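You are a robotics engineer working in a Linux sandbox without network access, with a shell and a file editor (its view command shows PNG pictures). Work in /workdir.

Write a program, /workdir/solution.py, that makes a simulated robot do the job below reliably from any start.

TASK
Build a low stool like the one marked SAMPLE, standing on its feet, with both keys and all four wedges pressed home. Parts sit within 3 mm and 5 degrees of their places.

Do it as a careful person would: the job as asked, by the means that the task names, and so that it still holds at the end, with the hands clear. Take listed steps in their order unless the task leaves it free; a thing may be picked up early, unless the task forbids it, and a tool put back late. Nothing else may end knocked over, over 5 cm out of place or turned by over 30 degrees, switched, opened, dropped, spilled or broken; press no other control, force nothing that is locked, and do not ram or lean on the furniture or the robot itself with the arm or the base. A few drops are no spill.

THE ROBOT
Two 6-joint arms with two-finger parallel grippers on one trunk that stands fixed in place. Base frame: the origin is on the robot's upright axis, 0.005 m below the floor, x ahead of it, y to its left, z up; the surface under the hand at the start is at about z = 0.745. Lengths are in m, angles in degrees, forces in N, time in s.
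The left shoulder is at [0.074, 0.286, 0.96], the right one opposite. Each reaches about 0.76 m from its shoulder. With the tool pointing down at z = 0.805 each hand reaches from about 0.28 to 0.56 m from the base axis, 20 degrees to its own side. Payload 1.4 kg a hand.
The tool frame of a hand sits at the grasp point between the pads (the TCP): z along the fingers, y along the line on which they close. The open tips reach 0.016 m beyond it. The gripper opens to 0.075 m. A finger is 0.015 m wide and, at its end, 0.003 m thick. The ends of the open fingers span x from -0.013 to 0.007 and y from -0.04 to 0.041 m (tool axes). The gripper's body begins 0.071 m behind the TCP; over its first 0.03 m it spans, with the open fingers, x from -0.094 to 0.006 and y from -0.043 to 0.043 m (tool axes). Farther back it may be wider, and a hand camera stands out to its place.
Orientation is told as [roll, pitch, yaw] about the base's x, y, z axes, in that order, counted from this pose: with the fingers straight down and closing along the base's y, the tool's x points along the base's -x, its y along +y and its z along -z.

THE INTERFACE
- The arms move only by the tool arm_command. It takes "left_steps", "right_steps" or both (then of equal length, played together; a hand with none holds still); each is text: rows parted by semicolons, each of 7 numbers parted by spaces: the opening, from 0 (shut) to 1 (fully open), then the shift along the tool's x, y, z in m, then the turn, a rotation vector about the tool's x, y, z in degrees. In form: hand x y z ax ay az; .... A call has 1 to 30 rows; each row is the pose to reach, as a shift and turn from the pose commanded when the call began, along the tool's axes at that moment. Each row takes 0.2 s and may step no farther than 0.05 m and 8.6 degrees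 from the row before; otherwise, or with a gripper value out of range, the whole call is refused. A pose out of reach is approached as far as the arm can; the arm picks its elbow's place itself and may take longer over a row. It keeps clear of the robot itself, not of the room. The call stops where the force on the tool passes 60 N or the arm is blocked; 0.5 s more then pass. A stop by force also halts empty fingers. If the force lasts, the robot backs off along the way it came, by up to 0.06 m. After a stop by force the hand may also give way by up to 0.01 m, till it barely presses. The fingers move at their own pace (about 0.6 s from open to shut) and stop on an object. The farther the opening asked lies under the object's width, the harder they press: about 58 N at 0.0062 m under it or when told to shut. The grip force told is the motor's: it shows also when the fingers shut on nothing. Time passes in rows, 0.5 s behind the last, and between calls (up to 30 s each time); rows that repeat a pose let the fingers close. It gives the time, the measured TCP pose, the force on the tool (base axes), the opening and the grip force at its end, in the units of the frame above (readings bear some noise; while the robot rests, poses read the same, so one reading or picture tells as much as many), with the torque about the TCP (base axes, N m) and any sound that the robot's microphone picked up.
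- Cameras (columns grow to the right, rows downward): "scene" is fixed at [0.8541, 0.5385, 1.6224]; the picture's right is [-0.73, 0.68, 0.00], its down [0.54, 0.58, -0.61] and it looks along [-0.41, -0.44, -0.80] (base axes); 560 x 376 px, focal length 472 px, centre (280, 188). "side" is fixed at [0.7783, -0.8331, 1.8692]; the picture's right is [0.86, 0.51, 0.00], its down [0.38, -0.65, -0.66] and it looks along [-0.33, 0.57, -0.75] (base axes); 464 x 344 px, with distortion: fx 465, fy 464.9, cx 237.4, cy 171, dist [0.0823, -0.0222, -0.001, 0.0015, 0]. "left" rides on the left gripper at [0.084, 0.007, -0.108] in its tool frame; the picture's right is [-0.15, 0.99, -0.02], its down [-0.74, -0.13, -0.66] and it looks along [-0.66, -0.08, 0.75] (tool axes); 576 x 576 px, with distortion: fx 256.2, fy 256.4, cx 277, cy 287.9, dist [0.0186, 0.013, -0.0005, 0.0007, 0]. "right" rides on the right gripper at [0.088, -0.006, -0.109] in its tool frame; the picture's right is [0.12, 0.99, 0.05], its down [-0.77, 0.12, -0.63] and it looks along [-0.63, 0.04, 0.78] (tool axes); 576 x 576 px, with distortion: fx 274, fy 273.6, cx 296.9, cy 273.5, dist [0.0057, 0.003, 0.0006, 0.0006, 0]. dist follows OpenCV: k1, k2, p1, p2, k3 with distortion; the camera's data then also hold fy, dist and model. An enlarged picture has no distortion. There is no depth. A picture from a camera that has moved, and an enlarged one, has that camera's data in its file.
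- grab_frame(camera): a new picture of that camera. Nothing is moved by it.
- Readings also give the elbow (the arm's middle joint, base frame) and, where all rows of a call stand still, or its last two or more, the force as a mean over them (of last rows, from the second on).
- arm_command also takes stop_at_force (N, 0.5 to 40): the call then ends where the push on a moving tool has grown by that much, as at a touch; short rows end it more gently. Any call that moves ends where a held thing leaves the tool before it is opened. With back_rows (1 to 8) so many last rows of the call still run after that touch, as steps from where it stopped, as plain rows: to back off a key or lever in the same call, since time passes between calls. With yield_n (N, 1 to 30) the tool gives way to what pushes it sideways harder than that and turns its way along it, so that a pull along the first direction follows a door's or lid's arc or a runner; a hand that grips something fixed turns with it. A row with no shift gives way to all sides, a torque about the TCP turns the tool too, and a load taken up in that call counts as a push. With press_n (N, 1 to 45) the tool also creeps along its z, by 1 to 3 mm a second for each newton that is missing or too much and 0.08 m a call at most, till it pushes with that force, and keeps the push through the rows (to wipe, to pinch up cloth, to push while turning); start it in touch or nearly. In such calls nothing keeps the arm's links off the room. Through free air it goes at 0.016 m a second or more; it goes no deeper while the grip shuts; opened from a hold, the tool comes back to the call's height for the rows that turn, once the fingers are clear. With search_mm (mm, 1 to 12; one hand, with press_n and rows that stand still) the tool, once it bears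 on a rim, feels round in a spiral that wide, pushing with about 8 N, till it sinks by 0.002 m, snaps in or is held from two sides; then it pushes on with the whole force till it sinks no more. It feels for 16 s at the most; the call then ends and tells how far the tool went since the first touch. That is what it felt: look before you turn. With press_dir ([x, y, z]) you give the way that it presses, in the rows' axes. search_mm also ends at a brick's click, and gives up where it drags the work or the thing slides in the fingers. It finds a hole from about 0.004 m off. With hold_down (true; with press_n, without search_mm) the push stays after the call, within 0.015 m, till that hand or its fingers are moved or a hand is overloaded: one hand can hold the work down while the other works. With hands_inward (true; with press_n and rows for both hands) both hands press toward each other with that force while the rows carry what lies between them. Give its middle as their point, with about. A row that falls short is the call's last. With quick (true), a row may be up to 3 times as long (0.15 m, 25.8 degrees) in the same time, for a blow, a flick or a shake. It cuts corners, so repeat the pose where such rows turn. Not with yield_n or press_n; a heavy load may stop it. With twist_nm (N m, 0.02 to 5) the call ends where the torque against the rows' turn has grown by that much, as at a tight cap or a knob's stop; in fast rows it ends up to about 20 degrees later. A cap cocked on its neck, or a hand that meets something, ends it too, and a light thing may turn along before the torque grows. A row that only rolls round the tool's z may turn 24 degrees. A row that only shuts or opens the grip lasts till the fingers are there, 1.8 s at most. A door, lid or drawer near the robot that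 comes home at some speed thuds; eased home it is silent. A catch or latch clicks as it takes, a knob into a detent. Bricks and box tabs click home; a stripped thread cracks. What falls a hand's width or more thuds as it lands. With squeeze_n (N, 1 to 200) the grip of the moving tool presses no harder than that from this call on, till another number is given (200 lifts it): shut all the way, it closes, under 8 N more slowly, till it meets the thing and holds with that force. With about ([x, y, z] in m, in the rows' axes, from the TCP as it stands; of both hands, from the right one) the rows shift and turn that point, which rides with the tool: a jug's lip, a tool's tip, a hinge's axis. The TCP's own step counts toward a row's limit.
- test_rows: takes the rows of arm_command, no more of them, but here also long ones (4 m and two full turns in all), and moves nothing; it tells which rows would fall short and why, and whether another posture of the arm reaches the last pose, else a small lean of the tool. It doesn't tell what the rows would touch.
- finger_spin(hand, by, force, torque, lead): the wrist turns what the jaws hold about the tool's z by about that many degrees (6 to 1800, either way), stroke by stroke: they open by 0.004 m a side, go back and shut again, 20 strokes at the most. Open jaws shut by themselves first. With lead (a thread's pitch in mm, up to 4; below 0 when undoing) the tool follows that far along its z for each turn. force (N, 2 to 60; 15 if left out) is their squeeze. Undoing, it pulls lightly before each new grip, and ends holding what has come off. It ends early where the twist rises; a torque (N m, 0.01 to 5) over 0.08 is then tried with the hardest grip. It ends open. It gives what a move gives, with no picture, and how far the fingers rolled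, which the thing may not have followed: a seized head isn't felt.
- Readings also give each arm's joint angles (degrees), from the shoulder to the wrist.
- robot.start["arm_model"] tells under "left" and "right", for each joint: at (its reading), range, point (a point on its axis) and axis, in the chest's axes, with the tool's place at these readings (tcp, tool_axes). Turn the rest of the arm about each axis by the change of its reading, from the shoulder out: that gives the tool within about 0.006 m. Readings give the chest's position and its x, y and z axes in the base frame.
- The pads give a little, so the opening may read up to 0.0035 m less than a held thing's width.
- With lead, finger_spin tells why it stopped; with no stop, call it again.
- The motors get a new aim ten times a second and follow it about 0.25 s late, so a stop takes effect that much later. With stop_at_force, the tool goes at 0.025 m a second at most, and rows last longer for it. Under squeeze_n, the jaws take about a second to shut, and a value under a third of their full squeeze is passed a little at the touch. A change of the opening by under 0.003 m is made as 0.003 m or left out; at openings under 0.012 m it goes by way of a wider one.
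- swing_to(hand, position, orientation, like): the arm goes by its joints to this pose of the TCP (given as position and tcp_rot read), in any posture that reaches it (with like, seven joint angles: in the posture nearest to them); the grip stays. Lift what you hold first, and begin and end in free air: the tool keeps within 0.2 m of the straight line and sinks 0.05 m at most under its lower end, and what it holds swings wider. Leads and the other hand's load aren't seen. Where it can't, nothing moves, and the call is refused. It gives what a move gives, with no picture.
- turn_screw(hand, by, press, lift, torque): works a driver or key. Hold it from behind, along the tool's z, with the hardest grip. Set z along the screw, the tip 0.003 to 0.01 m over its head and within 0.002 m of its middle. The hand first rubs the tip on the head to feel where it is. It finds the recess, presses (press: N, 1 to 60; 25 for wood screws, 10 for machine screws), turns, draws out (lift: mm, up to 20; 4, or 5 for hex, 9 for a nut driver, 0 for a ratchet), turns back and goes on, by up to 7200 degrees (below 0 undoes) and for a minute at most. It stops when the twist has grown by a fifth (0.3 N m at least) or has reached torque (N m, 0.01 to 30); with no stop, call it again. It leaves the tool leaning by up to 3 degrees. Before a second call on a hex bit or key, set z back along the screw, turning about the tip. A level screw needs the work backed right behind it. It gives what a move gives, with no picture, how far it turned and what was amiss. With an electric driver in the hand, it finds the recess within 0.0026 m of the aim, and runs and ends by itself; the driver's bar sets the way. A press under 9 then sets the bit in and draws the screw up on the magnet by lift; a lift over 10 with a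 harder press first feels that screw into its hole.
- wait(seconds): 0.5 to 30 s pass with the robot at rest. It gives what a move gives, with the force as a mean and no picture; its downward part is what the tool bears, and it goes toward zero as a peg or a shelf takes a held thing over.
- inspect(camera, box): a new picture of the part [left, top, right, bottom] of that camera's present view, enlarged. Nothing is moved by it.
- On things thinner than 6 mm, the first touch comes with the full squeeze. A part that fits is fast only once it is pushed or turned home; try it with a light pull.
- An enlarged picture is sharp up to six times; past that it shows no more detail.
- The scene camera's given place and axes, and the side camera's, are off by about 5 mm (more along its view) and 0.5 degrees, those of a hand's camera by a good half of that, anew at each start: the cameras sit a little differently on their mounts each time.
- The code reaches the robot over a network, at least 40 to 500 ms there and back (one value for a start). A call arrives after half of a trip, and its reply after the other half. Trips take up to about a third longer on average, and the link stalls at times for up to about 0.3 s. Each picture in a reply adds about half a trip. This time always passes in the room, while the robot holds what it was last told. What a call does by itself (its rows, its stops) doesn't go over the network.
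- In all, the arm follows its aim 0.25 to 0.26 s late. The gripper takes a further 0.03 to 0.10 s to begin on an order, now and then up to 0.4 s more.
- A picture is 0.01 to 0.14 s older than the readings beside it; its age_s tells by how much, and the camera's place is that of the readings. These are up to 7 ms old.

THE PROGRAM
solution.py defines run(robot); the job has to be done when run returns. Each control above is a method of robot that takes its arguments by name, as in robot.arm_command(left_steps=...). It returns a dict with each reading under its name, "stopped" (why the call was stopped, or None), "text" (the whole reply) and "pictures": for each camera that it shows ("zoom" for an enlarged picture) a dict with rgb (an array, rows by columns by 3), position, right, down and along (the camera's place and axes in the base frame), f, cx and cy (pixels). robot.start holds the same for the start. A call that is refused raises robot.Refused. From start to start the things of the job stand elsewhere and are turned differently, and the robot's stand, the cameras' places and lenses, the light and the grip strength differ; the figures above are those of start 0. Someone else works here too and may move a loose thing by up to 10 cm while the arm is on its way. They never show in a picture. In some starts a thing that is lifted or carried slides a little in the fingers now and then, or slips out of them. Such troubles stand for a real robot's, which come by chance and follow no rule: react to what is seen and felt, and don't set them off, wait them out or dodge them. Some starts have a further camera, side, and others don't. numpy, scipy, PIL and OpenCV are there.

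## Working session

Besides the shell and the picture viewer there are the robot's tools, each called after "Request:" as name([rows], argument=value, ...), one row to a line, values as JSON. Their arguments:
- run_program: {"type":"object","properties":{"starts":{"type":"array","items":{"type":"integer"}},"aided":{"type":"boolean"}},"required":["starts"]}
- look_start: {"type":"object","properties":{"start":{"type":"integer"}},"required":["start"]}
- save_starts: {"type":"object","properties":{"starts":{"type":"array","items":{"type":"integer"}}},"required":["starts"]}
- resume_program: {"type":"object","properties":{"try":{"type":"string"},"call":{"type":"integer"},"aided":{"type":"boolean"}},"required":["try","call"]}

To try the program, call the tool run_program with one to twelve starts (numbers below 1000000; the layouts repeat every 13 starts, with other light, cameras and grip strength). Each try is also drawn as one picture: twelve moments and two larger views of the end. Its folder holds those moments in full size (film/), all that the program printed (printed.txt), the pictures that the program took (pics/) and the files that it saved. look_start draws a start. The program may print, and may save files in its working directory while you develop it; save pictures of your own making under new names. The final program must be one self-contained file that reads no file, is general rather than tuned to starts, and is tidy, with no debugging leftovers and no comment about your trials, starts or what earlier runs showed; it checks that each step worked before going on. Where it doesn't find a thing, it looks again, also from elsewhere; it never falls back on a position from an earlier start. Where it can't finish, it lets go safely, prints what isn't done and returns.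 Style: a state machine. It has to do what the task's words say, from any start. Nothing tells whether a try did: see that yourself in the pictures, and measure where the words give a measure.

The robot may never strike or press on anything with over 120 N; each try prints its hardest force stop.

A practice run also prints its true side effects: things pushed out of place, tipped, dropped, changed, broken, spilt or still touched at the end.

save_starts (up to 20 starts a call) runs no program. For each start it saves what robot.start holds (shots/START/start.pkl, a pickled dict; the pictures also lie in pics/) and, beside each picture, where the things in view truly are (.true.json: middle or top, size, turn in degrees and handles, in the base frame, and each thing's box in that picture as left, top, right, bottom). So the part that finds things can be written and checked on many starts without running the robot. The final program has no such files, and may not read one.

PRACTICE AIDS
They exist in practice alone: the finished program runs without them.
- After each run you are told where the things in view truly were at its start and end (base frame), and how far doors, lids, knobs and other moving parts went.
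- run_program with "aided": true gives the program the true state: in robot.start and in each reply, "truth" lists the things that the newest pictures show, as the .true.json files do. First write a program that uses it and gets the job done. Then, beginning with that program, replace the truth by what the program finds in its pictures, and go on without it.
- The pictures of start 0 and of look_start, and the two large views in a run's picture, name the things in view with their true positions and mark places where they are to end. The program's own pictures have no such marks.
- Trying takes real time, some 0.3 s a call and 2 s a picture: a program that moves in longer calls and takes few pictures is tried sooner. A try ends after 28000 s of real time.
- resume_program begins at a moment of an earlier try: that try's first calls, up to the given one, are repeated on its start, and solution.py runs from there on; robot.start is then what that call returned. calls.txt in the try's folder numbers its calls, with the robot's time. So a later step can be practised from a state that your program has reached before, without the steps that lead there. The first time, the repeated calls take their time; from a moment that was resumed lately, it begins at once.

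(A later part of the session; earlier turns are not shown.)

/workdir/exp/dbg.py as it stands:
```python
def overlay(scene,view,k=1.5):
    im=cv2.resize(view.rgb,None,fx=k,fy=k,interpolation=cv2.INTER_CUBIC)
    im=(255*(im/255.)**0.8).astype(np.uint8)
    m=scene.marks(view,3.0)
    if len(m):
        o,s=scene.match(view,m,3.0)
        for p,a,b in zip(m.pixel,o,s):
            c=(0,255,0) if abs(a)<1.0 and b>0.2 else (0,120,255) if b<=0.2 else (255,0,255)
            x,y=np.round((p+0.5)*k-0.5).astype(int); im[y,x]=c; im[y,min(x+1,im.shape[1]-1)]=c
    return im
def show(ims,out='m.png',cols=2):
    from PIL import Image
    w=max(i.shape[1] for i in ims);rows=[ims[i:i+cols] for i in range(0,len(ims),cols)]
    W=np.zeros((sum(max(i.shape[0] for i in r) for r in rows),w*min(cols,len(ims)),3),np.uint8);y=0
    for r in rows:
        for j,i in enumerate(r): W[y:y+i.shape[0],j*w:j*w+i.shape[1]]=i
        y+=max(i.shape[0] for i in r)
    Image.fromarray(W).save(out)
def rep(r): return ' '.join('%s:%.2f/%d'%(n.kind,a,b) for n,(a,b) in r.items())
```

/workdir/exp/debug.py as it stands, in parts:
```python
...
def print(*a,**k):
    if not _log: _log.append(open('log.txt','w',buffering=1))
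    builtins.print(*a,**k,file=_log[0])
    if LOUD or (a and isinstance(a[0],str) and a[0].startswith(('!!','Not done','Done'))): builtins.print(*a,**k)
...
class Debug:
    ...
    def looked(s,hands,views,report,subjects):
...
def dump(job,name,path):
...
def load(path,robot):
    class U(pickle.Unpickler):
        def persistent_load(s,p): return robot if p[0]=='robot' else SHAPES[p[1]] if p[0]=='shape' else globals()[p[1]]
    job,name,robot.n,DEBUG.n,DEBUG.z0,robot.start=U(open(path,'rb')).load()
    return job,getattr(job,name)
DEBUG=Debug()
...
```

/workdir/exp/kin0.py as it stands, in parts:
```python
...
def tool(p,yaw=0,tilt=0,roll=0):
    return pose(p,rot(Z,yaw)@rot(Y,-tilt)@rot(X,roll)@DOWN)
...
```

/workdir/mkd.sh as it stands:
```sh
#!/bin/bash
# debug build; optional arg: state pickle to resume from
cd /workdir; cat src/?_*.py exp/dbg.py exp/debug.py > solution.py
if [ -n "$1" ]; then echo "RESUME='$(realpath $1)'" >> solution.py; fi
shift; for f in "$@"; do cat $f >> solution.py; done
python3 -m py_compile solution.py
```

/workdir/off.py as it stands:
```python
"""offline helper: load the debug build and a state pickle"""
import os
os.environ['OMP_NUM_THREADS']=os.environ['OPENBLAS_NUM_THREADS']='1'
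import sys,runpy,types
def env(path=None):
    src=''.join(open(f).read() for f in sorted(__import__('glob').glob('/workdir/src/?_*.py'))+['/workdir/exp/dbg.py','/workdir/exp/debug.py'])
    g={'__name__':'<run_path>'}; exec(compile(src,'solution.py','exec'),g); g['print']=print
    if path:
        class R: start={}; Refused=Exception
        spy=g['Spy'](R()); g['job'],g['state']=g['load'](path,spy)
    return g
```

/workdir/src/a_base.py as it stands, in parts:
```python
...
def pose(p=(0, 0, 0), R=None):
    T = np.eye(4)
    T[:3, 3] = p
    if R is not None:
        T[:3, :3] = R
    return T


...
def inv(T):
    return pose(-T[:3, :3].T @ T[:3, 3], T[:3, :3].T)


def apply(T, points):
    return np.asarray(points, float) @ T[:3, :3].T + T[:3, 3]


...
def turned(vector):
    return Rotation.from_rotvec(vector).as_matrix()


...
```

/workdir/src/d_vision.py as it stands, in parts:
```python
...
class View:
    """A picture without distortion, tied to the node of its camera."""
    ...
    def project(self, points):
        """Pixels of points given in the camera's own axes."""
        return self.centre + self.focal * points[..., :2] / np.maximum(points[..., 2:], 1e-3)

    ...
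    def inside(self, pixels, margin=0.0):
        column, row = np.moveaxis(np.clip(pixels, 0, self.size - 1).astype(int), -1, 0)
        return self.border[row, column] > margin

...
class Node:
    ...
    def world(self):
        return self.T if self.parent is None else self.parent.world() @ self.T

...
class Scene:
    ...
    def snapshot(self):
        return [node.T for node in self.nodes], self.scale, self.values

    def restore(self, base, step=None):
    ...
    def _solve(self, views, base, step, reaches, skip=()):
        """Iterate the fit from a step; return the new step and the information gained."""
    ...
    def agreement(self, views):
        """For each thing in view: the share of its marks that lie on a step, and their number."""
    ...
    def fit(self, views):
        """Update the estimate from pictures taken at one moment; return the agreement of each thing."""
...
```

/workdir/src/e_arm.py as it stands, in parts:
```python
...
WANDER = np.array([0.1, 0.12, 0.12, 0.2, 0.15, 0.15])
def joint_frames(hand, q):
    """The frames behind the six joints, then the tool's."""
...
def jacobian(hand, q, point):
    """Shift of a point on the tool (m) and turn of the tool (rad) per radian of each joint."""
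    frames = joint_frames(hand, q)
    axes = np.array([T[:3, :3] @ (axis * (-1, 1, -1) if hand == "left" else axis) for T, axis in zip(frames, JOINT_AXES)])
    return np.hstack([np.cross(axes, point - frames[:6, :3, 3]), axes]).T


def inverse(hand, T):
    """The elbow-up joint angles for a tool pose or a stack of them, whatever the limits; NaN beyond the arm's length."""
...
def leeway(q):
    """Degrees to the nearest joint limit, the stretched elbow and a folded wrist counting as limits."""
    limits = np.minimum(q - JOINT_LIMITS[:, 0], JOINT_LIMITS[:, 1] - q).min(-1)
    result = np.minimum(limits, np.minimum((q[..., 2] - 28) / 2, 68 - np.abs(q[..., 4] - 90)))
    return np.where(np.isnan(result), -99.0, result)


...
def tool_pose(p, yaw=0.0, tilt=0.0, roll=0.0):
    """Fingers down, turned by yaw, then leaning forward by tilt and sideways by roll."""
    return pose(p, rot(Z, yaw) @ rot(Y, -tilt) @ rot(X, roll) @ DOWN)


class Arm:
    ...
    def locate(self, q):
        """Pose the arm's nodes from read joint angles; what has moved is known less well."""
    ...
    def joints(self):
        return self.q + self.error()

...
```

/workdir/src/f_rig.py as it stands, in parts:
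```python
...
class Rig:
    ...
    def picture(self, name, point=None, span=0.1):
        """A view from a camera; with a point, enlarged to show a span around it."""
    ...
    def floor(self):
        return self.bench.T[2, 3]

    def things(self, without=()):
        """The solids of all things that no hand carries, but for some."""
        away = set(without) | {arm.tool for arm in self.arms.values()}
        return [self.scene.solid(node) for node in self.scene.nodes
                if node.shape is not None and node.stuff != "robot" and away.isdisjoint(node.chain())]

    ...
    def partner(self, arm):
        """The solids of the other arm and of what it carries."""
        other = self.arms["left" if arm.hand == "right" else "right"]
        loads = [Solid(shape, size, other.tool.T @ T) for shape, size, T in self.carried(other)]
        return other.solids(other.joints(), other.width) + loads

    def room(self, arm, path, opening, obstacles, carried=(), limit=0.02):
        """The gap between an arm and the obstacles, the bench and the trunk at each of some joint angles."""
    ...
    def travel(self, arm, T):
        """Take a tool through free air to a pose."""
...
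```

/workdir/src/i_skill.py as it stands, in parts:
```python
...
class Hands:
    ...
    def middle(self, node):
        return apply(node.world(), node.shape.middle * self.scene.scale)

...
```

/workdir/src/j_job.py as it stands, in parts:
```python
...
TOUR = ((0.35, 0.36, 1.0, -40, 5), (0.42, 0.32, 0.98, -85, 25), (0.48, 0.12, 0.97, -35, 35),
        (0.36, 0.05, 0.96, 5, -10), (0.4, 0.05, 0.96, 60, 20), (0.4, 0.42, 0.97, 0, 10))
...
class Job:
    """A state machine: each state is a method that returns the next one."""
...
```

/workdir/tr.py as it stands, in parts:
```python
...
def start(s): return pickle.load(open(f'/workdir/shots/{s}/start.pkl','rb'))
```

```bash
cd /workdir && for s in 0 9 10 11; do echo == $s; grep -v "^  File\|^    \(return\|else\|job\|state\|rig\|raise\|self\)" runs/035_start$s/log.txt | cut -c1-220 | head -14; done; cat > /tmp/t.py <<'E'
import off
g=off.env(); globals().update({k:v for k,v in g.items() if k!='__name__'})
for x,y,z,yaw,tilt in TOUR:
    q=inverse('left',tool_pose((x,y,z),yaw,tilt)); print((x,y,z,yaw,tilt),q,leeway(q))
E
PYTHONPATH=. python3 /tmp/t.py
```

```text
== 0
true floor 0.745 scale 0.9892857142857143
STATE survey call 0 real 0 cpu 3 scale 0.960 floor 740.0
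  look 0 [6] csLR   l:chi2 r:chi13   low: 
  look 1 [8] L board 0.78/106 e[ -5.4 -10.8   1.7] z0.0 t0  l:chi1   low: 
      scale 0.9879 floor 746.8 [ 1.2 -0.4  0.3  1.1 -1.2  1.8] [-1.6  1.5  1. ] [1.2 2.2 2. ]
  look 2 [10] L board 0.83/73 e[-4.2 -9.1  1.6] z0.0 t0  l:chi2   low: 
      scale 0.9891 floor 746.6 [ 0.8 -0.4  0.1  1.  -1.5  1.3] [-1.3  1.6  1.5] [1.  1.4 1.3]
  look 3 [12] L board 0.98/98 e[-6.1 -8.6  2.7] z0.0 t0  l:chi12   low: 
      scale 0.9881 floor 747.8 [ 0.6 -0.1 -0.7  1.7 -1.3  0.9] [-1.3  0.9  2.9] [0.9 1.3 0.8]
Traceback (most recent call last):
<run_path>.Setback: no free way for the left arm
== 9
true floor 0.735 scale 0.9392857142857143
STATE survey call 0 real 0 cpu 3 scale 0.960 floor 740.0
  look 0 [6] csLR   l:chi6 r:chi10   low: 
  look 1 [8] L board 0.93/58 e[ -2.8 -11.2   1.9] z0.0 t0  l:chi1   low: 
      scale 0.9455 floor 736.3 [ 1.9 -0.5  0.9  0.5  0.6  3.6] [-3.9 -0.1  0.4] [1.2 2.1 2.2]
  look 2 [10] L board 0.99/169 e[-2.1 -9.7  1.2] z0.0 t0  l:chi3   low: 
      scale 0.9460 floor 735.7 [ 1.8 -0.4  0.6  0.5  0.3  3.4] [-3.2 -1.1  0.8] [1.  1.3 1.4]
  look 3 [12] L stretcher 0.97/79 e[-3.7 -8.3  4.5] z0.0 t0  l:chi26   low: 
      scale 0.9421 floor 739.8 [ 1.1  0.2 -1.9  2.7  0.5  2.4] [-3.8 -3.5  6. ] [0.9 1.2 0.9]
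Traceback (most recent call last):
<run_path>.Setback: no free way for the left arm
== 10
true floor 0.749 scale 0.9392857142857143
STATE survey call 0 real 0 cpu 3 scale 0.960 floor 740.0
  look 0 [6] csLR   l:chi12 r:chi5   low: 
  look 1 [8] L board 0.93/87 e[ -9.5  17.5 -12.4] z0.0 t0  l:chi7   low: 
      scale 0.9564 floor 737.0 [-3.2  1.5  1.2  2.4 -0.4 -0.3] [3.6 2.5 1.8] [1.2 2.  2.2]
  look 2 [10] L board 0.98/144 e[-12.1  15.8 -11.4] z0.0 t0  l:chi8   low: 
      scale 0.9565 floor 738.0 [-2.6  1.3  1.5  2.8  0.   0.5] [ 3.6  2.2 -0.1] [0.9 1.2 1.3]
  look 3 [12] L foot 0.96/99 e[-8.2 11.4 -8.5] z0.0 t0  l:chi17   low: 
      scale 0.9499 floor 740.1 [-1.9  1.7  0.7  3.4 -0.   1.2] [2.3 1.4 1.2] [0.9 1.1 0.9]
Traceback (most recent call last):
<run_path>.Setback: no free way for the left arm
== 11
true floor 0.745 scale 0.9678571428571429
STATE survey call 0 real 0 cpu 3 scale 0.960 floor 740.0
  look 0 [6] csLR   l:chi10 r:chi21   low: 
  look 1 [8] L board 0.96/74 e[ -9.  -14.3  -4.4] z0.0 t0  l:chi10   low: 
      scale 0.9818 floor 740.8 [ 1.4 -1.   0.5  2.3 -1.9  1.2] [-3.1 -4.  -6.1] [1.2 2.2 2.1]
  look 2 [10] L board 0.97/99 e[ -7.3 -13.6  -3.5] z0.0 t0  l:chi4   low: 
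      scale 0.9821 floor 741.6 [ 1.  -0.7  0.2  2.2 -2.3  0.6] [-3.2 -2.8 -6.1] [1.1 1.3 1.3]
  look 3 [12] L board 0.78/84 e[ -7.  -14.7   2.3] z0.0 t0  l:chi33   low: 
      scale 0.9763 floor 747.5 [ 0.8  0.2 -2.8  4.5 -1.9  0.2] [-4.4 -5.6 -1. ] [1.  1.2 0.8]
Traceback (most recent call last):
<run_path>.Setback: no free way for the left armTraceback (most recent call last):
  File "/tmp/t.py", line 2, in <module>
    g=off.env(); globals().update({k:v for k,v in g.items() if k!='__name__'})
  File "/workdir/off.py", line 7, in env
    g={'__name__':'<run_path>'}; exec(compile(src,'solution.py','exec'),g); g['print']=print
                                 ~~~~^^^^^^^^^^^^^^^^^^^^^^^^^^^^^^^^^^^^^
  File "solution.py", line 5, in <module>
    import cv2
ModuleNotFoundError: No module named 'cv2'
```

View /workdir/all_scene.png

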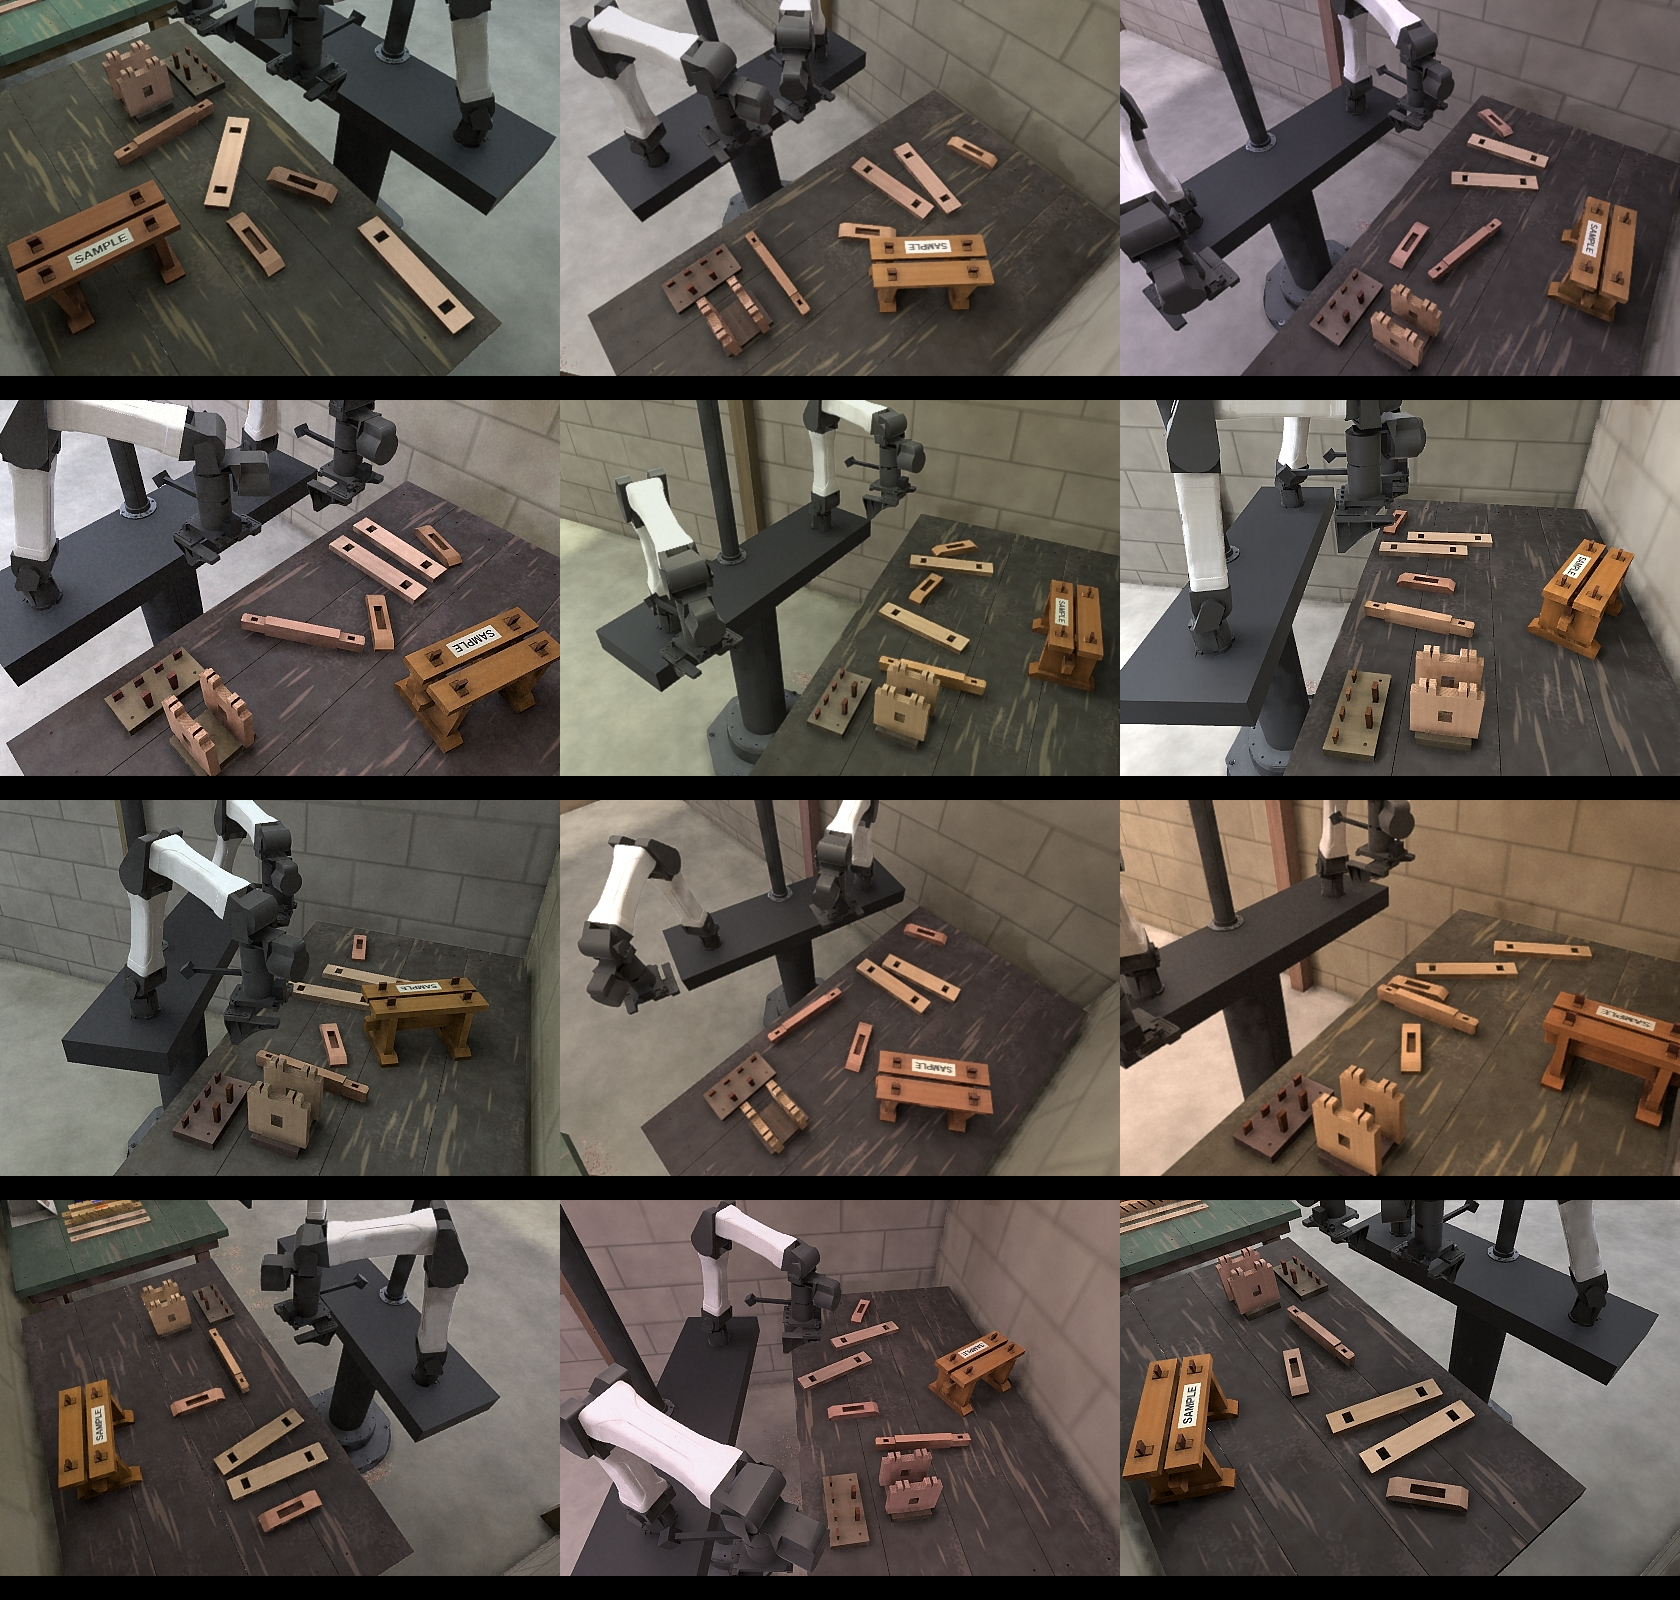

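```bash
cd /workdir && echo $PYTHONPATH; cat > t21.py <<'E'
import off
g=off.env(); globals().update({k:v for k,v in g.items() if k!='__name__'})
for x,y,z,yaw,tilt in TOUR:
    q=inverse('left',tool_pose((x,y,z),yaw,tilt)); print((x,y,z,yaw,tilt),q,leeway(q))
E
python3 t21.py
```

```text
(0.35, 0.36, 1.0, -40, 5) [ -7.5   8.6  90.1  77.9  86.3 -47.4] 10.059120159366088
(0.42, 0.32, 0.98, -85, 25) [ -8.   20.1  80.1  81.2  65.  -93.3] 6.848453840225275
(0.48, 0.12, 0.97, -35, 35) [ 21.5  19.   88.7  38.1  82.3 -11.2] 30.343292067432188
(0.36, 0.05, 0.96, 5, -10) [33.2 44.8 49.3 93.8 83.8 37.8] -5.760055221475994
(0.4, 0.05, 0.96, 60, 20) [ 38.4  36.8  59.3  87.  109.8  98.9] 1.036719257435891
(0.4, 0.42, 0.97, 0, 10) [-18.7  19.9  82.5  68.2  86.8 -18.4] 19.84151016459677
```

```bash
cd /workdir && cat > exp/x2.py <<'E'
TOUR=()
WANDER[:]=0.5
def cs(self):
    rig=self.rig; sc=self.scene; rnd=np.random.default_rng(5); log=[]
    for arm in rig.arms.values():
        n=0
        while n<30:
            z=rnd.uniform(.95,1.0) if n<4 else rnd.uniform(.82,.98)
            T=tool_pose((rnd.uniform(.28,.6),rnd.uniform(-.12,.5)*arm.side,z),rnd.uniform(-110,110),rnd.uniform(-25,52))
            q=inverse(arm.hand,T)
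            if leeway(q)<5 or rig.room(arm,[q],.075,rig.things()+rig.partner(arm),limit=.05)[0]<.035: continue
            v=View(rig.robot.start['pictures'][arm.hand],arm.camera); C=inv(T@arm.camera.T)
            P=apply(C,np.array([self.hands.middle(p) for p in self.parts[:7]+[self.finder.sample] if p.shape]))
            if np.sum(v.inside(v.project(P),30)&(P[:,2]>.05))<4: continue
            try: rig.travel(arm,T)
            except Setback as e: print('skip',e); continue
            n+=1; view=rig.picture(arm.hand); r=rig.fit([view]); DEBUG.looked(self.hands,[view],r,[])
            log.append((arm,view,arm.q.copy(),arm.lean.copy(),arm.aim.copy(),inv(self.parts[0].world())@arm.camera.world(),arm.force.copy()))
        self.hands.rest(arm)
    rest={a:a.q for a in rig.arms.values()}; out=[]
    for arm,view,q,lean,aim,rel,F in log:
        for a in rest: a.locate(rest[a])
        sc.cov[:]=0; arm.lean=0*lean; arm.locate(q); sc.values[arm.wander]=0
        t=inverse(arm.hand,self.parts[0].world()@rel@inv(arm.camera.T))
        sc.values[arm.wander]=np.radians(t-arm.joints()); sc.cov[:]=0; sc.cov[arm.wander,arm.wander]=np.radians(.3)**2; arm.locate(q)
        rig.fit([view]); sc.cov[:]=0; sc.cov[arm.wander,arm.wander]=np.radians(3)**2
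        base=sc.snapshot(); step,info=sc._solve([view],base,np.zeros(len(sc.cov)),(3.,3.)); sc.restore(base,step); r=sc.agreement([view])
        B=arm.tool.basis[:,:6]; Bi=np.linalg.inv(B); I=Bi.T@info[np.ix_(arm.wander,arm.wander)]@Bi
        out.append(dict(hand=arm.hand,q=q,lean=lean,aim=aim,tool=arm.tool.T.copy(),info=I,cam=arm.camera.T.copy(),mount=arm.mount,F=F,share=sum(a*b for a,b in r.values())/sum(b for a,b in r.values()),rgb=view.rgb,focal=view.focal,centre=view.centre))
    pickle.dump(dict(views=out,scale=sc.scale,floor=rig.floor(),things=[(p.kind,self.hands.middle(p)) for p in self.parts if p.shape],truth=rig.robot.start.get('truth')),open('cal.pkl','wb'))
    print('!! saved',np.round([v['share'] for v in out],2).min())
Job.choose_site=cs
E
./mkd.sh "" exp/x2.py
```

```text
(no output)
```

Request:
run_program(starts=[0,9,10,11,12,5], aided=true)

```text
start 0: the program did not end by itself; ended at 190 s after 108 calls; force stops 0; side effects: none; picture: runs/036_start0/film.png
truly, at the start (base frame, m): stool stretcher middle [0.498, -0.254, 0.767], turned 179.0 degrees; stool end middle [0.473, -0.36, 0.822], turned -96.0 degrees; stool foot middle [0.365, 0.092, 0.757], turned -157.0 degrees; seat board middle [0.44, -0.082, 0.754], turned 40.0 degrees; tusk key middle [0.341, -0.376, 0.78], turned -96.0 degrees; stool end middle [0.465, -0.439, 0.822], turned -96.0 degrees; stool foot middle [0.546, 0.133, 0.757], turned 173.0 degrees; seat board middle [0.358, 0.399, 0.754], turned 81.0 degrees; tusk key middle [0.334, -0.435, 0.78], turned -96.0 degrees; tenon wedge middle [0.291, -0.324, 0.771], turned -96.0 degrees; tenon wedge middle [0.286, -0.371, 0.771], turned -96.0 degrees; tenon wedge middle [0.281, -0.418, 0.771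], turned -96.0 degrees; tenon wedge middle [0.276, -0.466, 0.771], turned -96.0 degrees
truly, at the end (base frame, m): stool stretcher middle [0.498, -0.254, 0.767], turned 179.0 degrees; stool end middle [0.473, -0.36, 0.822], turned -96.0 degrees; stool foot middle [0.365, 0.092, 0.757], turned -157.0 degrees; seat board middle [0.44, -0.082, 0.754], turned 40.0 degrees; tusk key middle [0.341, -0.376, 0.78], turned -96.0 degrees; stool end middle [0.465, -0.439, 0.822], turned -96.0 degrees; stool foot middle [0.546, 0.133, 0.757], turned 173.0 degrees; seat board middle [0.358, 0.399, 0.754], turned 81.0 degrees; tusk key middle [0.334, -0.435, 0.78], turned -96.0 degrees; tenon wedge middle [0.291, -0.324, 0.771], turned -96.0 degrees; tenon wedge middle [0.286, -0.371, 0.771], turned -96.0 degrees; tenon wedge middle [0.281, -0.418, 0.771], turned -96.0 degrees; tenon wedge middle [0.276, -0.466, 0.771], turned -96.0 degrees

start 9: the program did not end by itself; ended at 261 s after 127 calls; force stops 0; side effects: none; picture: runs/036_start9/film.png
truly, at the start (base frame, m): stool stretcher middle [0.499, -0.057, 0.756], turned 94.0 degrees; stool end middle [0.617, -0.261, 0.808], turned -86.0 degrees; stool foot middle [0.632, 0.052, 0.746], turned -91.0 degrees; seat board middle [0.513, 0.24, 0.743], turned 12.0 degrees; tusk key middle [0.488, -0.298, 0.769], turned -86.0 degrees; stool end middle [0.622, -0.336, 0.808], turned -86.0 degrees; stool foot middle [0.519, 0.444, 0.746], turned -89.0 degrees; seat board middle [0.504, 0.338, 0.743], turned 0.0 degrees; tusk key middle [0.492, -0.355, 0.769], turned -86.0 degrees; tenon wedge middle [0.433, -0.258, 0.759], turned -86.0 degrees; tenon wedge middle [0.436, -0.303, 0.759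], turned -86.0 degrees; tenon wedge middle [0.439, -0.348, 0.759], turned -86.0 degrees; tenon wedge middle [0.442, -0.393, 0.759], turned -86.0 degrees
truly, at the end (base frame, m): stool stretcher middle [0.499, -0.057, 0.756], turned 94.0 degrees; stool end middle [0.617, -0.261, 0.808], turned -86.0 degrees; stool foot middle [0.632, 0.052, 0.746], turned -91.0 degrees; seat board middle [0.513, 0.24, 0.743], turned 12.0 degrees; tusk key middle [0.488, -0.298, 0.769], turned -86.0 degrees; stool end middle [0.622, -0.336, 0.808], turned -86.0 degrees; stool foot middle [0.519, 0.444, 0.746], turned -89.0 degrees; seat board middle [0.504, 0.338, 0.743], turned 0.0 degrees; tusk key middle [0.492, -0.355, 0.769], turned -86.0 degrees; tenon wedge middle [0.433, -0.258, 0.759], turned -86.0 degrees; tenon wedge middle [0.436, -0.303, 0.759], turned -86.0 degrees; tenon wedge middle [0.439, -0.348, 0.759], turned -86.0 degrees; tenon wedge middle [0.442, -0.393, 0.759], turned -86.0 degrees

start 10: the program ran to its end; ended at 271 s after 130 calls; force stops 0; side effects: none; picture: runs/036_start10/film.png
truly, at the start (base frame, m): stool stretcher middle [0.677, -0.047, 0.77], turned -178.0 degrees; stool end middle [0.603, -0.165, 0.822], turned -83.0 degrees; stool foot middle [0.488, 0.077, 0.76], turned 97.0 degrees; seat board middle [0.437, 0.258, 0.758], turned 31.0 degrees; tusk key middle [0.476, -0.21, 0.783], turned -83.0 degrees; stool end middle [0.612, -0.24, 0.822], turned -83.0 degrees; stool foot middle [0.543, 0.604, 0.76], turned 161.0 degrees; seat board middle [0.549, 0.447, 0.758], turned -156.0 degrees; tusk key middle [0.483, -0.266, 0.783], turned -83.0 degrees; tenon wedge middle [0.42, -0.172, 0.774], turned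 -83.0 degrees; tenon wedge middle [0.425, -0.217, 0.774], turned -83.0 degrees; tenon wedge middle [0.43, -0.262, 0.774], turned -83.0 degrees; tenon wedge middle [0.436, -0.306, 0.774], turned -83.0 degrees
truly, at the end (base frame, m): stool stretcher middle [0.677, -0.047, 0.77], turned -178.0 degrees; stool end middle [0.603, -0.165, 0.822], turned -83.0 degrees; stool foot middle [0.488, 0.077, 0.76], turned 97.0 degrees; seat board middle [0.437, 0.258, 0.758], turned 31.0 degrees; tusk key middle [0.476, -0.21, 0.783], turned -83.0 degrees; stool end middle [0.612, -0.24, 0.822], turned -83.0 degrees; stool foot middle [0.543, 0.604, 0.76], turned 161.0 degrees; seat board middle [0.549, 0.447, 0.758], turned -156.0 degrees; tusk key middle [0.483, -0.266, 0.783], turned -83.0 degrees; tenon wedge middle [0.42, -0.172, 0.774], turned -83.0 degrees; tenon wedge middle [0.425, -0.217, 0.774], turned -83.0 degrees; tenon wedge middle [0.43, -0.262, 0.774], turned -83.0 degrees; tenon wedge middle [0.436, -0.306, 0.774], turned -83.0 degrees
!! saved 0.84

start 11: the program did not end by itself; ended at 157 s after 92 calls; force stops 0; side effects: none; picture: runs/036_start11/film.png
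truly, at the start (base frame, m): stool stretcher middle [0.477, -0.21, 0.766], turned 86.0 degrees; stool end middle [0.511, -0.432, 0.82], turned -99.0 degrees; stool foot middle [0.599, -0.16, 0.757], turned -30.0 degrees; seat board middle [0.527, 0.081, 0.754], turned -23.0 degrees; tusk key middle [0.377, -0.44, 0.78], turned -99.0 degrees; stool end middle [0.499, -0.508, 0.82], turned -99.0 degrees; stool foot middle [0.63, 0.293, 0.757], turned -147.0 degrees; seat board middle [0.537, 0.191, 0.754], turned -14.0 degrees; tusk key middle [0.368, -0.498, 0.78], turned -99.0 degrees; tenon wedge middle [0.331, -0.387, 0.77], turned -99.0 degrees; tenon wedge middle [0.324, -0.433, 0.77], turned -99.0 degrees; tenon wedge middle [0.317, -0.479, 0.77], turned -99.0 degrees; tenon wedge middle [0.31, -0.525, 0.77], turned -99.0 degrees
truly, at the end (base frame, m): stool stretcher middle [0.477, -0.21, 0.766], turned 86.0 degrees; stool end middle [0.511, -0.432, 0.82], turned -99.0 degrees; stool foot middle [0.599, -0.16, 0.757], turned -30.0 degrees; seat board middle [0.527, 0.081, 0.754], turned -23.0 degrees; tusk key middle [0.377, -0.44, 0.78], turned -99.0 degrees; stool end middle [0.499, -0.508, 0.82], turned -99.0 degrees; stool foot middle [0.63, 0.293, 0.757], turned -147.0 degrees; seat board middle [0.537, 0.191, 0.754], turned -14.0 degrees; tusk key middle [0.368, -0.498, 0.78], turned -99.0 degrees; tenon wedge middle [0.331, -0.387, 0.77], turned -99.0 degrees; tenon wedge middle [0.324, -0.433, 0.77], turned -99.0 degrees; tenon wedge middle [0.317, -0.479, 0.77], turned -99.0 degrees; tenon wedge middle [0.31, -0.525, 0.77], turned -99.0 degrees

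start 12: the program ran to its end; ended at 293 s after 130 calls; force stops 0; side effects: none; picture: runs/036_start12/film.png
truly, at the start (base frame, m): stool stretcher middle [0.467, -0.015, 0.752], turned -82.0 degrees; stool end middle [0.596, -0.25, 0.806], turned -93.0 degrees; stool foot middle [0.582, 0.079, 0.742], turned 60.0 degrees; seat board middle [0.536, 0.236, 0.739], turned -10.0 degrees; tusk key middle [0.464, -0.273, 0.765], turned -93.0 degrees; stool end middle [0.592, -0.328, 0.806], turned -93.0 degrees; stool foot middle [0.572, 0.483, 0.742], turned -81.0 degrees; seat board middle [0.549, 0.358, 0.739], turned -3.0 degrees; tusk key middle [0.461, -0.331, 0.765], turned -93.0 degrees; tenon wedge middle [0.413, -0.224, 0.756], turned -93.0 degrees; tenon wedge middle [0.411, -0.271, 0.756], turned -93.0 degrees; tenon wedge middle [0.408, -0.317, 0.756], turned -93.0 degrees; tenon wedge middle [0.406, -0.364, 0.756], turned -93.0 degrees
truly, at the end (base frame, m): stool stretcher middle [0.467, -0.015, 0.752], turned -82.0 degrees; stool end middle [0.596, -0.25, 0.806], turned -93.0 degrees; stool foot middle [0.582, 0.079, 0.742], turned 60.0 degrees; seat board middle [0.536, 0.236, 0.739], turned -10.0 degrees; tusk key middle [0.464, -0.273, 0.765], turned -93.0 degrees; stool end middle [0.592, -0.328, 0.806], turned -93.0 degrees; stool foot middle [0.572, 0.483, 0.742], turned -81.0 degrees; seat board middle [0.549, 0.358, 0.739], turned -3.0 degrees; tusk key middle [0.461, -0.331, 0.765], turned -93.0 degrees; tenon wedge middle [0.413, -0.224, 0.756], turned -93.0 degrees; tenon wedge middle [0.411, -0.271, 0.756], turned -93.0 degrees; tenon wedge middle [0.408, -0.317, 0.756], turned -93.0 degrees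; tenon wedge middle [0.406, -0.364, 0.756], turned -93.0 degrees
!! saved 0.83

start 5: the program ran to its end; ended at 284 s after 131 calls; force stops 0; side effects: none; picture: runs/036_start5/film.png
truly, at the start (base frame, m): stool stretcher middle [0.44, -0.108, 0.757], turned -17.0 degrees; stool end middle [0.493, -0.332, 0.81], turned -97.0 degrees; stool foot middle [0.463, 0.048, 0.748], turned 77.0 degrees; seat board middle [0.459, 0.22, 0.745], turned -4.0 degrees; tusk key middle [0.359, -0.345, 0.77], turned -97.0 degrees; stool end middle [0.484, -0.406, 0.81], turned -97.0 degrees; stool foot middle [0.369, 0.403, 0.748], turned -16.0 degrees; seat board middle [0.542, 0.289, 0.745], turned -3.0 degrees; tusk key middle [0.352, -0.401, 0.77], turned -97.0 degrees; tenon wedge middle [0.313, -0.295, 0.761], turned -97.0 degrees; tenon wedge middle [0.307, -0.34, 0.761], turned -97.0 degrees; tenon wedge middle [0.302, -0.384, 0.761], turned -97.0 degrees; tenon wedge middle [0.297, -0.429, 0.761], turned -97.0 degrees
truly, at the end (base frame, m): stool stretcher middle [0.44, -0.108, 0.757], turned -17.0 degrees; stool end middle [0.493, -0.332, 0.81], turned -97.0 degrees; stool foot middle [0.463, 0.048, 0.748], turned 77.0 degrees; seat board middle [0.459, 0.22, 0.745], turned -4.0 degrees; tusk key middle [0.359, -0.345, 0.77], turned -97.0 degrees; stool end middle [0.484, -0.406, 0.81], turned -97.0 degrees; stool foot middle [0.369, 0.403, 0.748], turned -16.0 degrees; seat board middle [0.542, 0.289, 0.745], turned -3.0 degrees; tusk key middle [0.352, -0.401, 0.77], turned -97.0 degrees; tenon wedge middle [0.313, -0.295, 0.761], turned -97.0 degrees; tenon wedge middle [0.307, -0.34, 0.761], turned -97.0 degrees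; tenon wedge middle [0.302, -0.384, 0.761], turned -97.0 degrees; tenon wedge middle [0.297, -0.429, 0.761], turned -97.0 degrees
!! saved 0.89
```

```bash
cd /workdir && free -m; cat /sys/fs/cgroup/memory.max /sys/fs/cgroup/memory.events 2>/dev/null; for s in 0 9 11; do ls runs/036_start$s | grep -v look; tail -3 runs/036_start$s/printed.txt; tail -2 runs/036_start$s/log.txt; tail -1 runs/036_start$s/calls.txt | cut -c1-200; done; df -h /workdir | tail -1; du -sh runs
```

```text
               total        used        free      shared  buff/cache   available
Mem:            3984         329        3480          13         396        3655
Swap:              0           0           0
calls.txt
film
film.png
log.txt
pics
printed.txt
readings.txt
solution.py
state_000.pkl
state_008.pkl
  look 48 [105] R   r:chi1   low: 
  look 49 [107] R   r:chi2   low: 
108 189.8 s arm_command
calls.txt
film
film.png
log.txt
pics
printed.txt
readings.txt
solution.py
state_000.pkl
state_008.pkl
  look 57 [123] R   r:chi2   low: 
  look 58 [125] R   r:chi2   low: 
127 261.2 s grab_frame
calls.txt
film
film.png
log.txt
pics
printed.txt
readings.txt
solution.py
state_000.pkl
state_008.pkl
  look 40 [89] R   r:chi1   low: 
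  look 41 [91] R   r:chi5   low: 
92 157.3 s arm_command
/dev/vda        252G  3.4G   78G   5% /
1.8G	runs
```

```bash
cd /workdir && dmesg 2>/dev/null | grep -i -E "killed process" | tail -4 | cut -c1-200; cat > t22.py <<'E'
import off,glob,pickle,sys
g=off.env(); globals().update({k:v for k,v in g.items() if k!='__name__'})
from scipy.optimize import least_squares
np.set_printoptions(precision=2,suppress=True,linewidth=200)
def grav(hand,q):
    F=joint_frames(hand,q); tau=np.zeros(6)
    for k,m,c in ((1,1.47,(0,0,.13)),(2,.98,(-.05,0,.12)),(3,.47,(-.05,0,.06)),(4,.4,(0,.036,0)),(6,.75,(-.044,0,-.11))):
        J=jacobian(hand,q,apply(F[k],c))[2]; J[min(k,5)+1:]=0; tau-=9.81*m*J
    return tau
for f in sorted(glob.glob('runs/0*/cal.pkl')):
    D=pickle.load(open(f,'rb')); ts=[t for t in D['truth'] if t['name']=='seat board'][0]
    print(f,'scale',round(D['scale'],4),round(ts['size'][0]/.28,4),'floor',round(D['floor'],4),ts['foot_top_z'][0])
    V=D['views']; H=np.array([v['hand']=='right' for v in V])*1
    Q=np.array([v['q'] for v in V]); L=np.array([v['lean'] for v in V]); G=np.array([grav(v['hand'],v['q']) for v in V])
    C=[v['tool']@v['cam'] for v in V]
    feats={'lean':L,'grav':G,'slope':(Q-Q.mean(0))/100,'sin':np.sin(np.radians(Q)),'cos':np.cos(np.radians(Q))}
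    def run(names,show=False):
        def res(x,raw=False):
            W=pose(x[:3]/1000,turned(np.radians(x[3:6]))); s=1+x[6]/1000; out=[]; n=12+6*len(names)
            for i,v in enumerate(V):
                p=x[7+H[i]*n:7+(H[i]+1)*n]; e=p[6:12]+sum(p[12+6*k:18+6*k]*feats[m][i] for k,m in enumerate(names))
                c=C[i].copy(); c[:3,3]=(c[:3,3]-(.45,0,.74))*s; c=pose((.45,0,.74))@W@c
                tool=c@inv(v['mount']@pose(p[:3]/1000,turned(np.radians(p[3:6]))))
                d=inverse(v['hand'],tool)-v['q']-e
                out.append(d if raw else WH[i]@d)
            if raw: return np.array(out)
            pri=np.r_[x[:3]/8,x[3:5]/.3,x[5]/1,x[6]/20,np.concatenate([x[7+h*n:7+(h+1)*n]/np.r_[[3]*3,[.35]*3,[2]*6,[2]*(n-12)] for h in (0,1)])]
            return np.r_[np.concatenate(out),pri]
        r=least_squares(res,np.zeros(7+2*(12+6*len(names))),max_nfev=4); x=r.x; n=12+6*len(names)
        print('  ',names,'chi/dof %.2f'%(2*r.cost/(6*len(V)-len(x))),'rms',res(x,1).std(0),'W',x[:7])
        if show:
            for h in (0,1): print('     ',*x[7+h*n:7+(h+1)*n].reshape(-1,6))
        return res(x,1)
    WH=[]
    for v in V:
        B=np.kron(np.eye(2),v['tool'][:3,:3].T)@jacobian(v['hand'],v['q'],v['tool'][:3,3])*np.pi/180
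        S=np.linalg.inv(B.T@v['info']@B)+np.eye(6)*.1**2; WH.append(np.linalg.cholesky(np.linalg.inv(S)).T)
    print('  meas sd',np.median([np.sqrt(np.diag(np.linalg.inv(w.T@w))-.01) for w in WH],0),'grav range',G.std(0))
    run([]); run(['lean'],1); run(['lean','grav'],1); run(['lean','grav','slope'],1)
E
time python3 t22.py
```

```text
runs/036_start10/cal.pkl scale 0.9449 0.9393 floor 0.7521 0.749
  meas sd [0.02 0.05 0.07 0.07 0.03 0.03] grav range [0.   2.36 0.34 0.33 0.12 0.  ]
   [] chi/dof 24.36 rms [0.38 0.79 1.23 0.58 0.51 0.5 ] W [-0.53 -0.03 -0.65  0.07 -0.47  0.06  0.37]
   ['lean'] chi/dof 22.97 rms [0.36 0.72 1.21 0.57 0.51 0.47] W [-0.54 -0.04 -0.67  0.05 -0.48  0.09  0.3 ]
      [-0.34  0.91  0.87  0.39  0.24 -0.77] [-1.04  0.45  0.06  4.68 -0.16  1.68] [-0.13 -0.37 -0.22 -0.01  0.09 -0.03]
      [ 0.06  0.6   1.45  0.44 -0.14  0.24] [ 1.36 -0.1   0.25  1.25  1.46  0.46] [ 0.05 -0.13 -0.21 -0.11  0.11 -0.23]
   ['lean', 'grav'] chi/dof 22.19 rms [0.37 0.69 1.17 0.54 0.43 0.47] W [-0.72  0.01 -0.52  0.07 -0.37  0.09  0.39]
      [-0.31  0.85  1.07  0.25  0.31 -0.75] [-1.04  0.45  0.07  4.08 -0.16  1.66] [-0.14 -0.37 -0.22  0.1   0.04 -0.04] [-0.    0.02 -0.06  1.52 -0.15 -0.  ]
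      [ 0.03  0.6   1.56  0.35 -0.15  0.25] [ 1.36 -0.24  0.2   1.13  1.45  0.44] [ 0.03 -0.15 -0.19 -0.03  0.09 -0.22] [-0.    0.03 -0.03  0.57  0.14  0.  ]
   ['lean', 'grav', 'slope'] chi/dof 20.25 rms [0.35 0.67 1.11 0.55 0.43 0.35] W [-0.63 -0.02 -0.55  0.06 -0.34  0.07  0.21]
      [-0.33  0.7   0.77  0.3   0.28 -0.75] [-1.05  0.44  0.1   3.99 -0.17  1.66] [-0.09 -0.35 -0.12  0.06  0.01  0.1 ] [ 0.    0.03 -0.09  1.65 -0.12  0.  ] [-0.56 -0.32 -0.63  0.65  0.24 -0.64]
      [ 0.07  0.51  1.44  0.39 -0.12  0.24] [ 1.36 -0.18  0.21  1.12  1.45  0.47] [ 0.05 -0.16 -0.2  -0.03  0.09 -0.12] [-0.    0.03 -0.05  0.63  0.13 -0.  ] [-0.17  0.11  0.07  0.19 -0.03 -0.55]
runs/036_start12/cal.pkl scale 0.9646 0.9679 floor 0.7311 0.73
  meas sd [0.02 0.05 0.08 0.07 0.03 0.03] grav range [0.   2.16 0.38 0.35 0.12 0.  ]
   [] chi/dof 5.20 rms [0.21 0.17 0.37 0.28 0.28 0.24] W [-1.1  -1.34 -0.58  0.17  0.18 -0.27 -0.15]
   ['lean'] chi/dof 4.76 rms [0.19 0.16 0.35 0.25 0.27 0.24] W [-1.14 -1.11 -0.61  0.18  0.22 -0.25 -0.35]
      [-0.39 -0.24 -2.62 -0.32 -0.29  0.01] [-0.14 -0.35  0.45  0.73 -1.6   0.75] [-0.05  0.02 -0.06 -0.17 -0.   -0.01]
      [ 1.09 -0.07 -0.84 -0.19  0.15  0.05] [-1.66  0.54  0.05  2.68 -1.87  2.25] [-0.15 -0.07 -0.03 -0.05 -0.16 -0.09]
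   ['lean', 'grav'] chi/dof 4.55 rms [0.19 0.15 0.33 0.23 0.27 0.24] W [-1.19 -1.1  -0.61  0.17  0.2  -0.23 -0.36]
      [-0.4  -0.29 -2.57 -0.36 -0.28  0.02] [-0.15 -0.31 -0.21  0.5  -1.61  0.75] [-0.05  0.03 -0.07 -0.08 -0.01 -0.02] [-0.   -0.01  0.13  0.52 -0.03  0.  ]
      [ 1.08 -0.14 -0.71 -0.27  0.14  0.03] [-1.64  0.56 -0.26  2.42 -1.86  2.25] [-0.15 -0.07 -0.03  0.01 -0.14 -0.08] [ 0.   -0.    0.05  0.48  0.58  0.  ]
   ['lean', 'grav', 'slope'] chi/dof 4.32 rms [0.16 0.15 0.29 0.23 0.27 0.23] W [-1.34 -0.97 -0.65  0.15  0.19 -0.19 -0.42]
      [-0.42 -0.23 -2.39 -0.37 -0.28  0.02] [-0.17 -0.25 -0.22  0.48 -1.62  0.78] [-0.08  0.02 -0.05 -0.07 -0.   -0.07] [-0.   -0.02  0.16  0.46 -0.05  0.  ] [ 0.33  0.21 -0.29 -0.29 -0.01  0.26]
      [ 1.09 -0.2  -0.94 -0.28  0.14  0.04] [-1.58  0.52 -0.2   2.29 -1.84  2.24] [-0.09 -0.06  0.03 -0.01 -0.13 -0.06] [-0.    0.01  0.04  0.66  0.34  0.  ] [-0.47 -0.3  -0.48  0.37 -0.42 -0.11]
runs/036_start5/cal.pkl scale 0.9438 0.9429 floor 0.7371 0.736
  meas sd [0.02 0.04 0.07 0.06 0.02 0.03] grav range [0.   2.05 0.35 0.34 0.11 0.  ]
   [] chi/dof 8.00 rms [0.22 0.29 0.45 0.33 0.32 0.27] W [-0.31 -1.2  -0.55  0.43  0.19 -0.68 -0.29]
   ['lean'] chi/dof 7.38 rms [0.2  0.28 0.45 0.33 0.3  0.26] W [-0.41 -1.11 -0.56  0.42  0.23 -0.64 -0.35]
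      [-0.84 -0.3  -1.37  0.   -0.61  0.49] [ 1.38 -0.32 -0.5  -0.26  0.81  0.78] [ 0.04  0.07 -0.06 -0.2  -0.12  0.07]
      [-1.17  0.08  1.08  0.12  0.86 -0.81] [-1.47  0.85 -0.16  1.63 -1.02 -3.91] [-0.16 -0.07 -0.02 -0.08 -0.05 -0.14]
   ['lean', 'grav'] chi/dof 6.77 rms [0.19 0.23 0.47 0.29 0.27 0.25] W [-0.43 -1.15 -0.45  0.38  0.3  -0.62 -0.23]
      [-0.84 -0.38 -1.42 -0.03 -0.59  0.51] [ 1.35 -0.36 -0.02 -0.31  0.76  0.77] [ 0.03  0.05 -0.05 -0.12 -0.13  0.06] [-0.    0.02 -0.12  0.56  0.19  0.  ]
      [-1.18  0.03  1.04  0.08  0.83 -0.8 ] [-1.45  0.22  0.21  1.6  -1.   -3.93] [-0.18 -0.11  0.02  0.01 -0.07 -0.16] [ 0.    0.09 -0.11  0.53  0.06  0.  ]
   ['lean', 'grav', 'slope'] chi/dof 6.22 rms [0.16 0.22 0.42 0.29 0.27 0.22] W [-0.45 -1.01 -0.45  0.35  0.3  -0.56 -0.14]
      [-0.85 -0.33 -1.22 -0.05 -0.59  0.53] [ 1.3  -0.35 -0.02 -0.31  0.73  0.79] [-0.03  0.04 -0.07 -0.12 -0.12 -0.06] [-0.    0.01 -0.1   0.51  0.15  0.  ] [ 0.51  0.19  0.12 -0.18 -0.25  0.41]
      [-1.2  -0.07  0.95  0.08  0.83 -0.79] [-1.4   0.16  0.18  1.63 -0.98 -3.97] [-0.14 -0.1  -0.02  0.02 -0.06 -0.12] [ 0.    0.1  -0.13  0.64  0.03 -0.  ] [-0.29 -0.13  0.67  0.22 -0.14 -0.17]
real	0m12.088s
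user	0m11.585s
sys	0m0.389s
```

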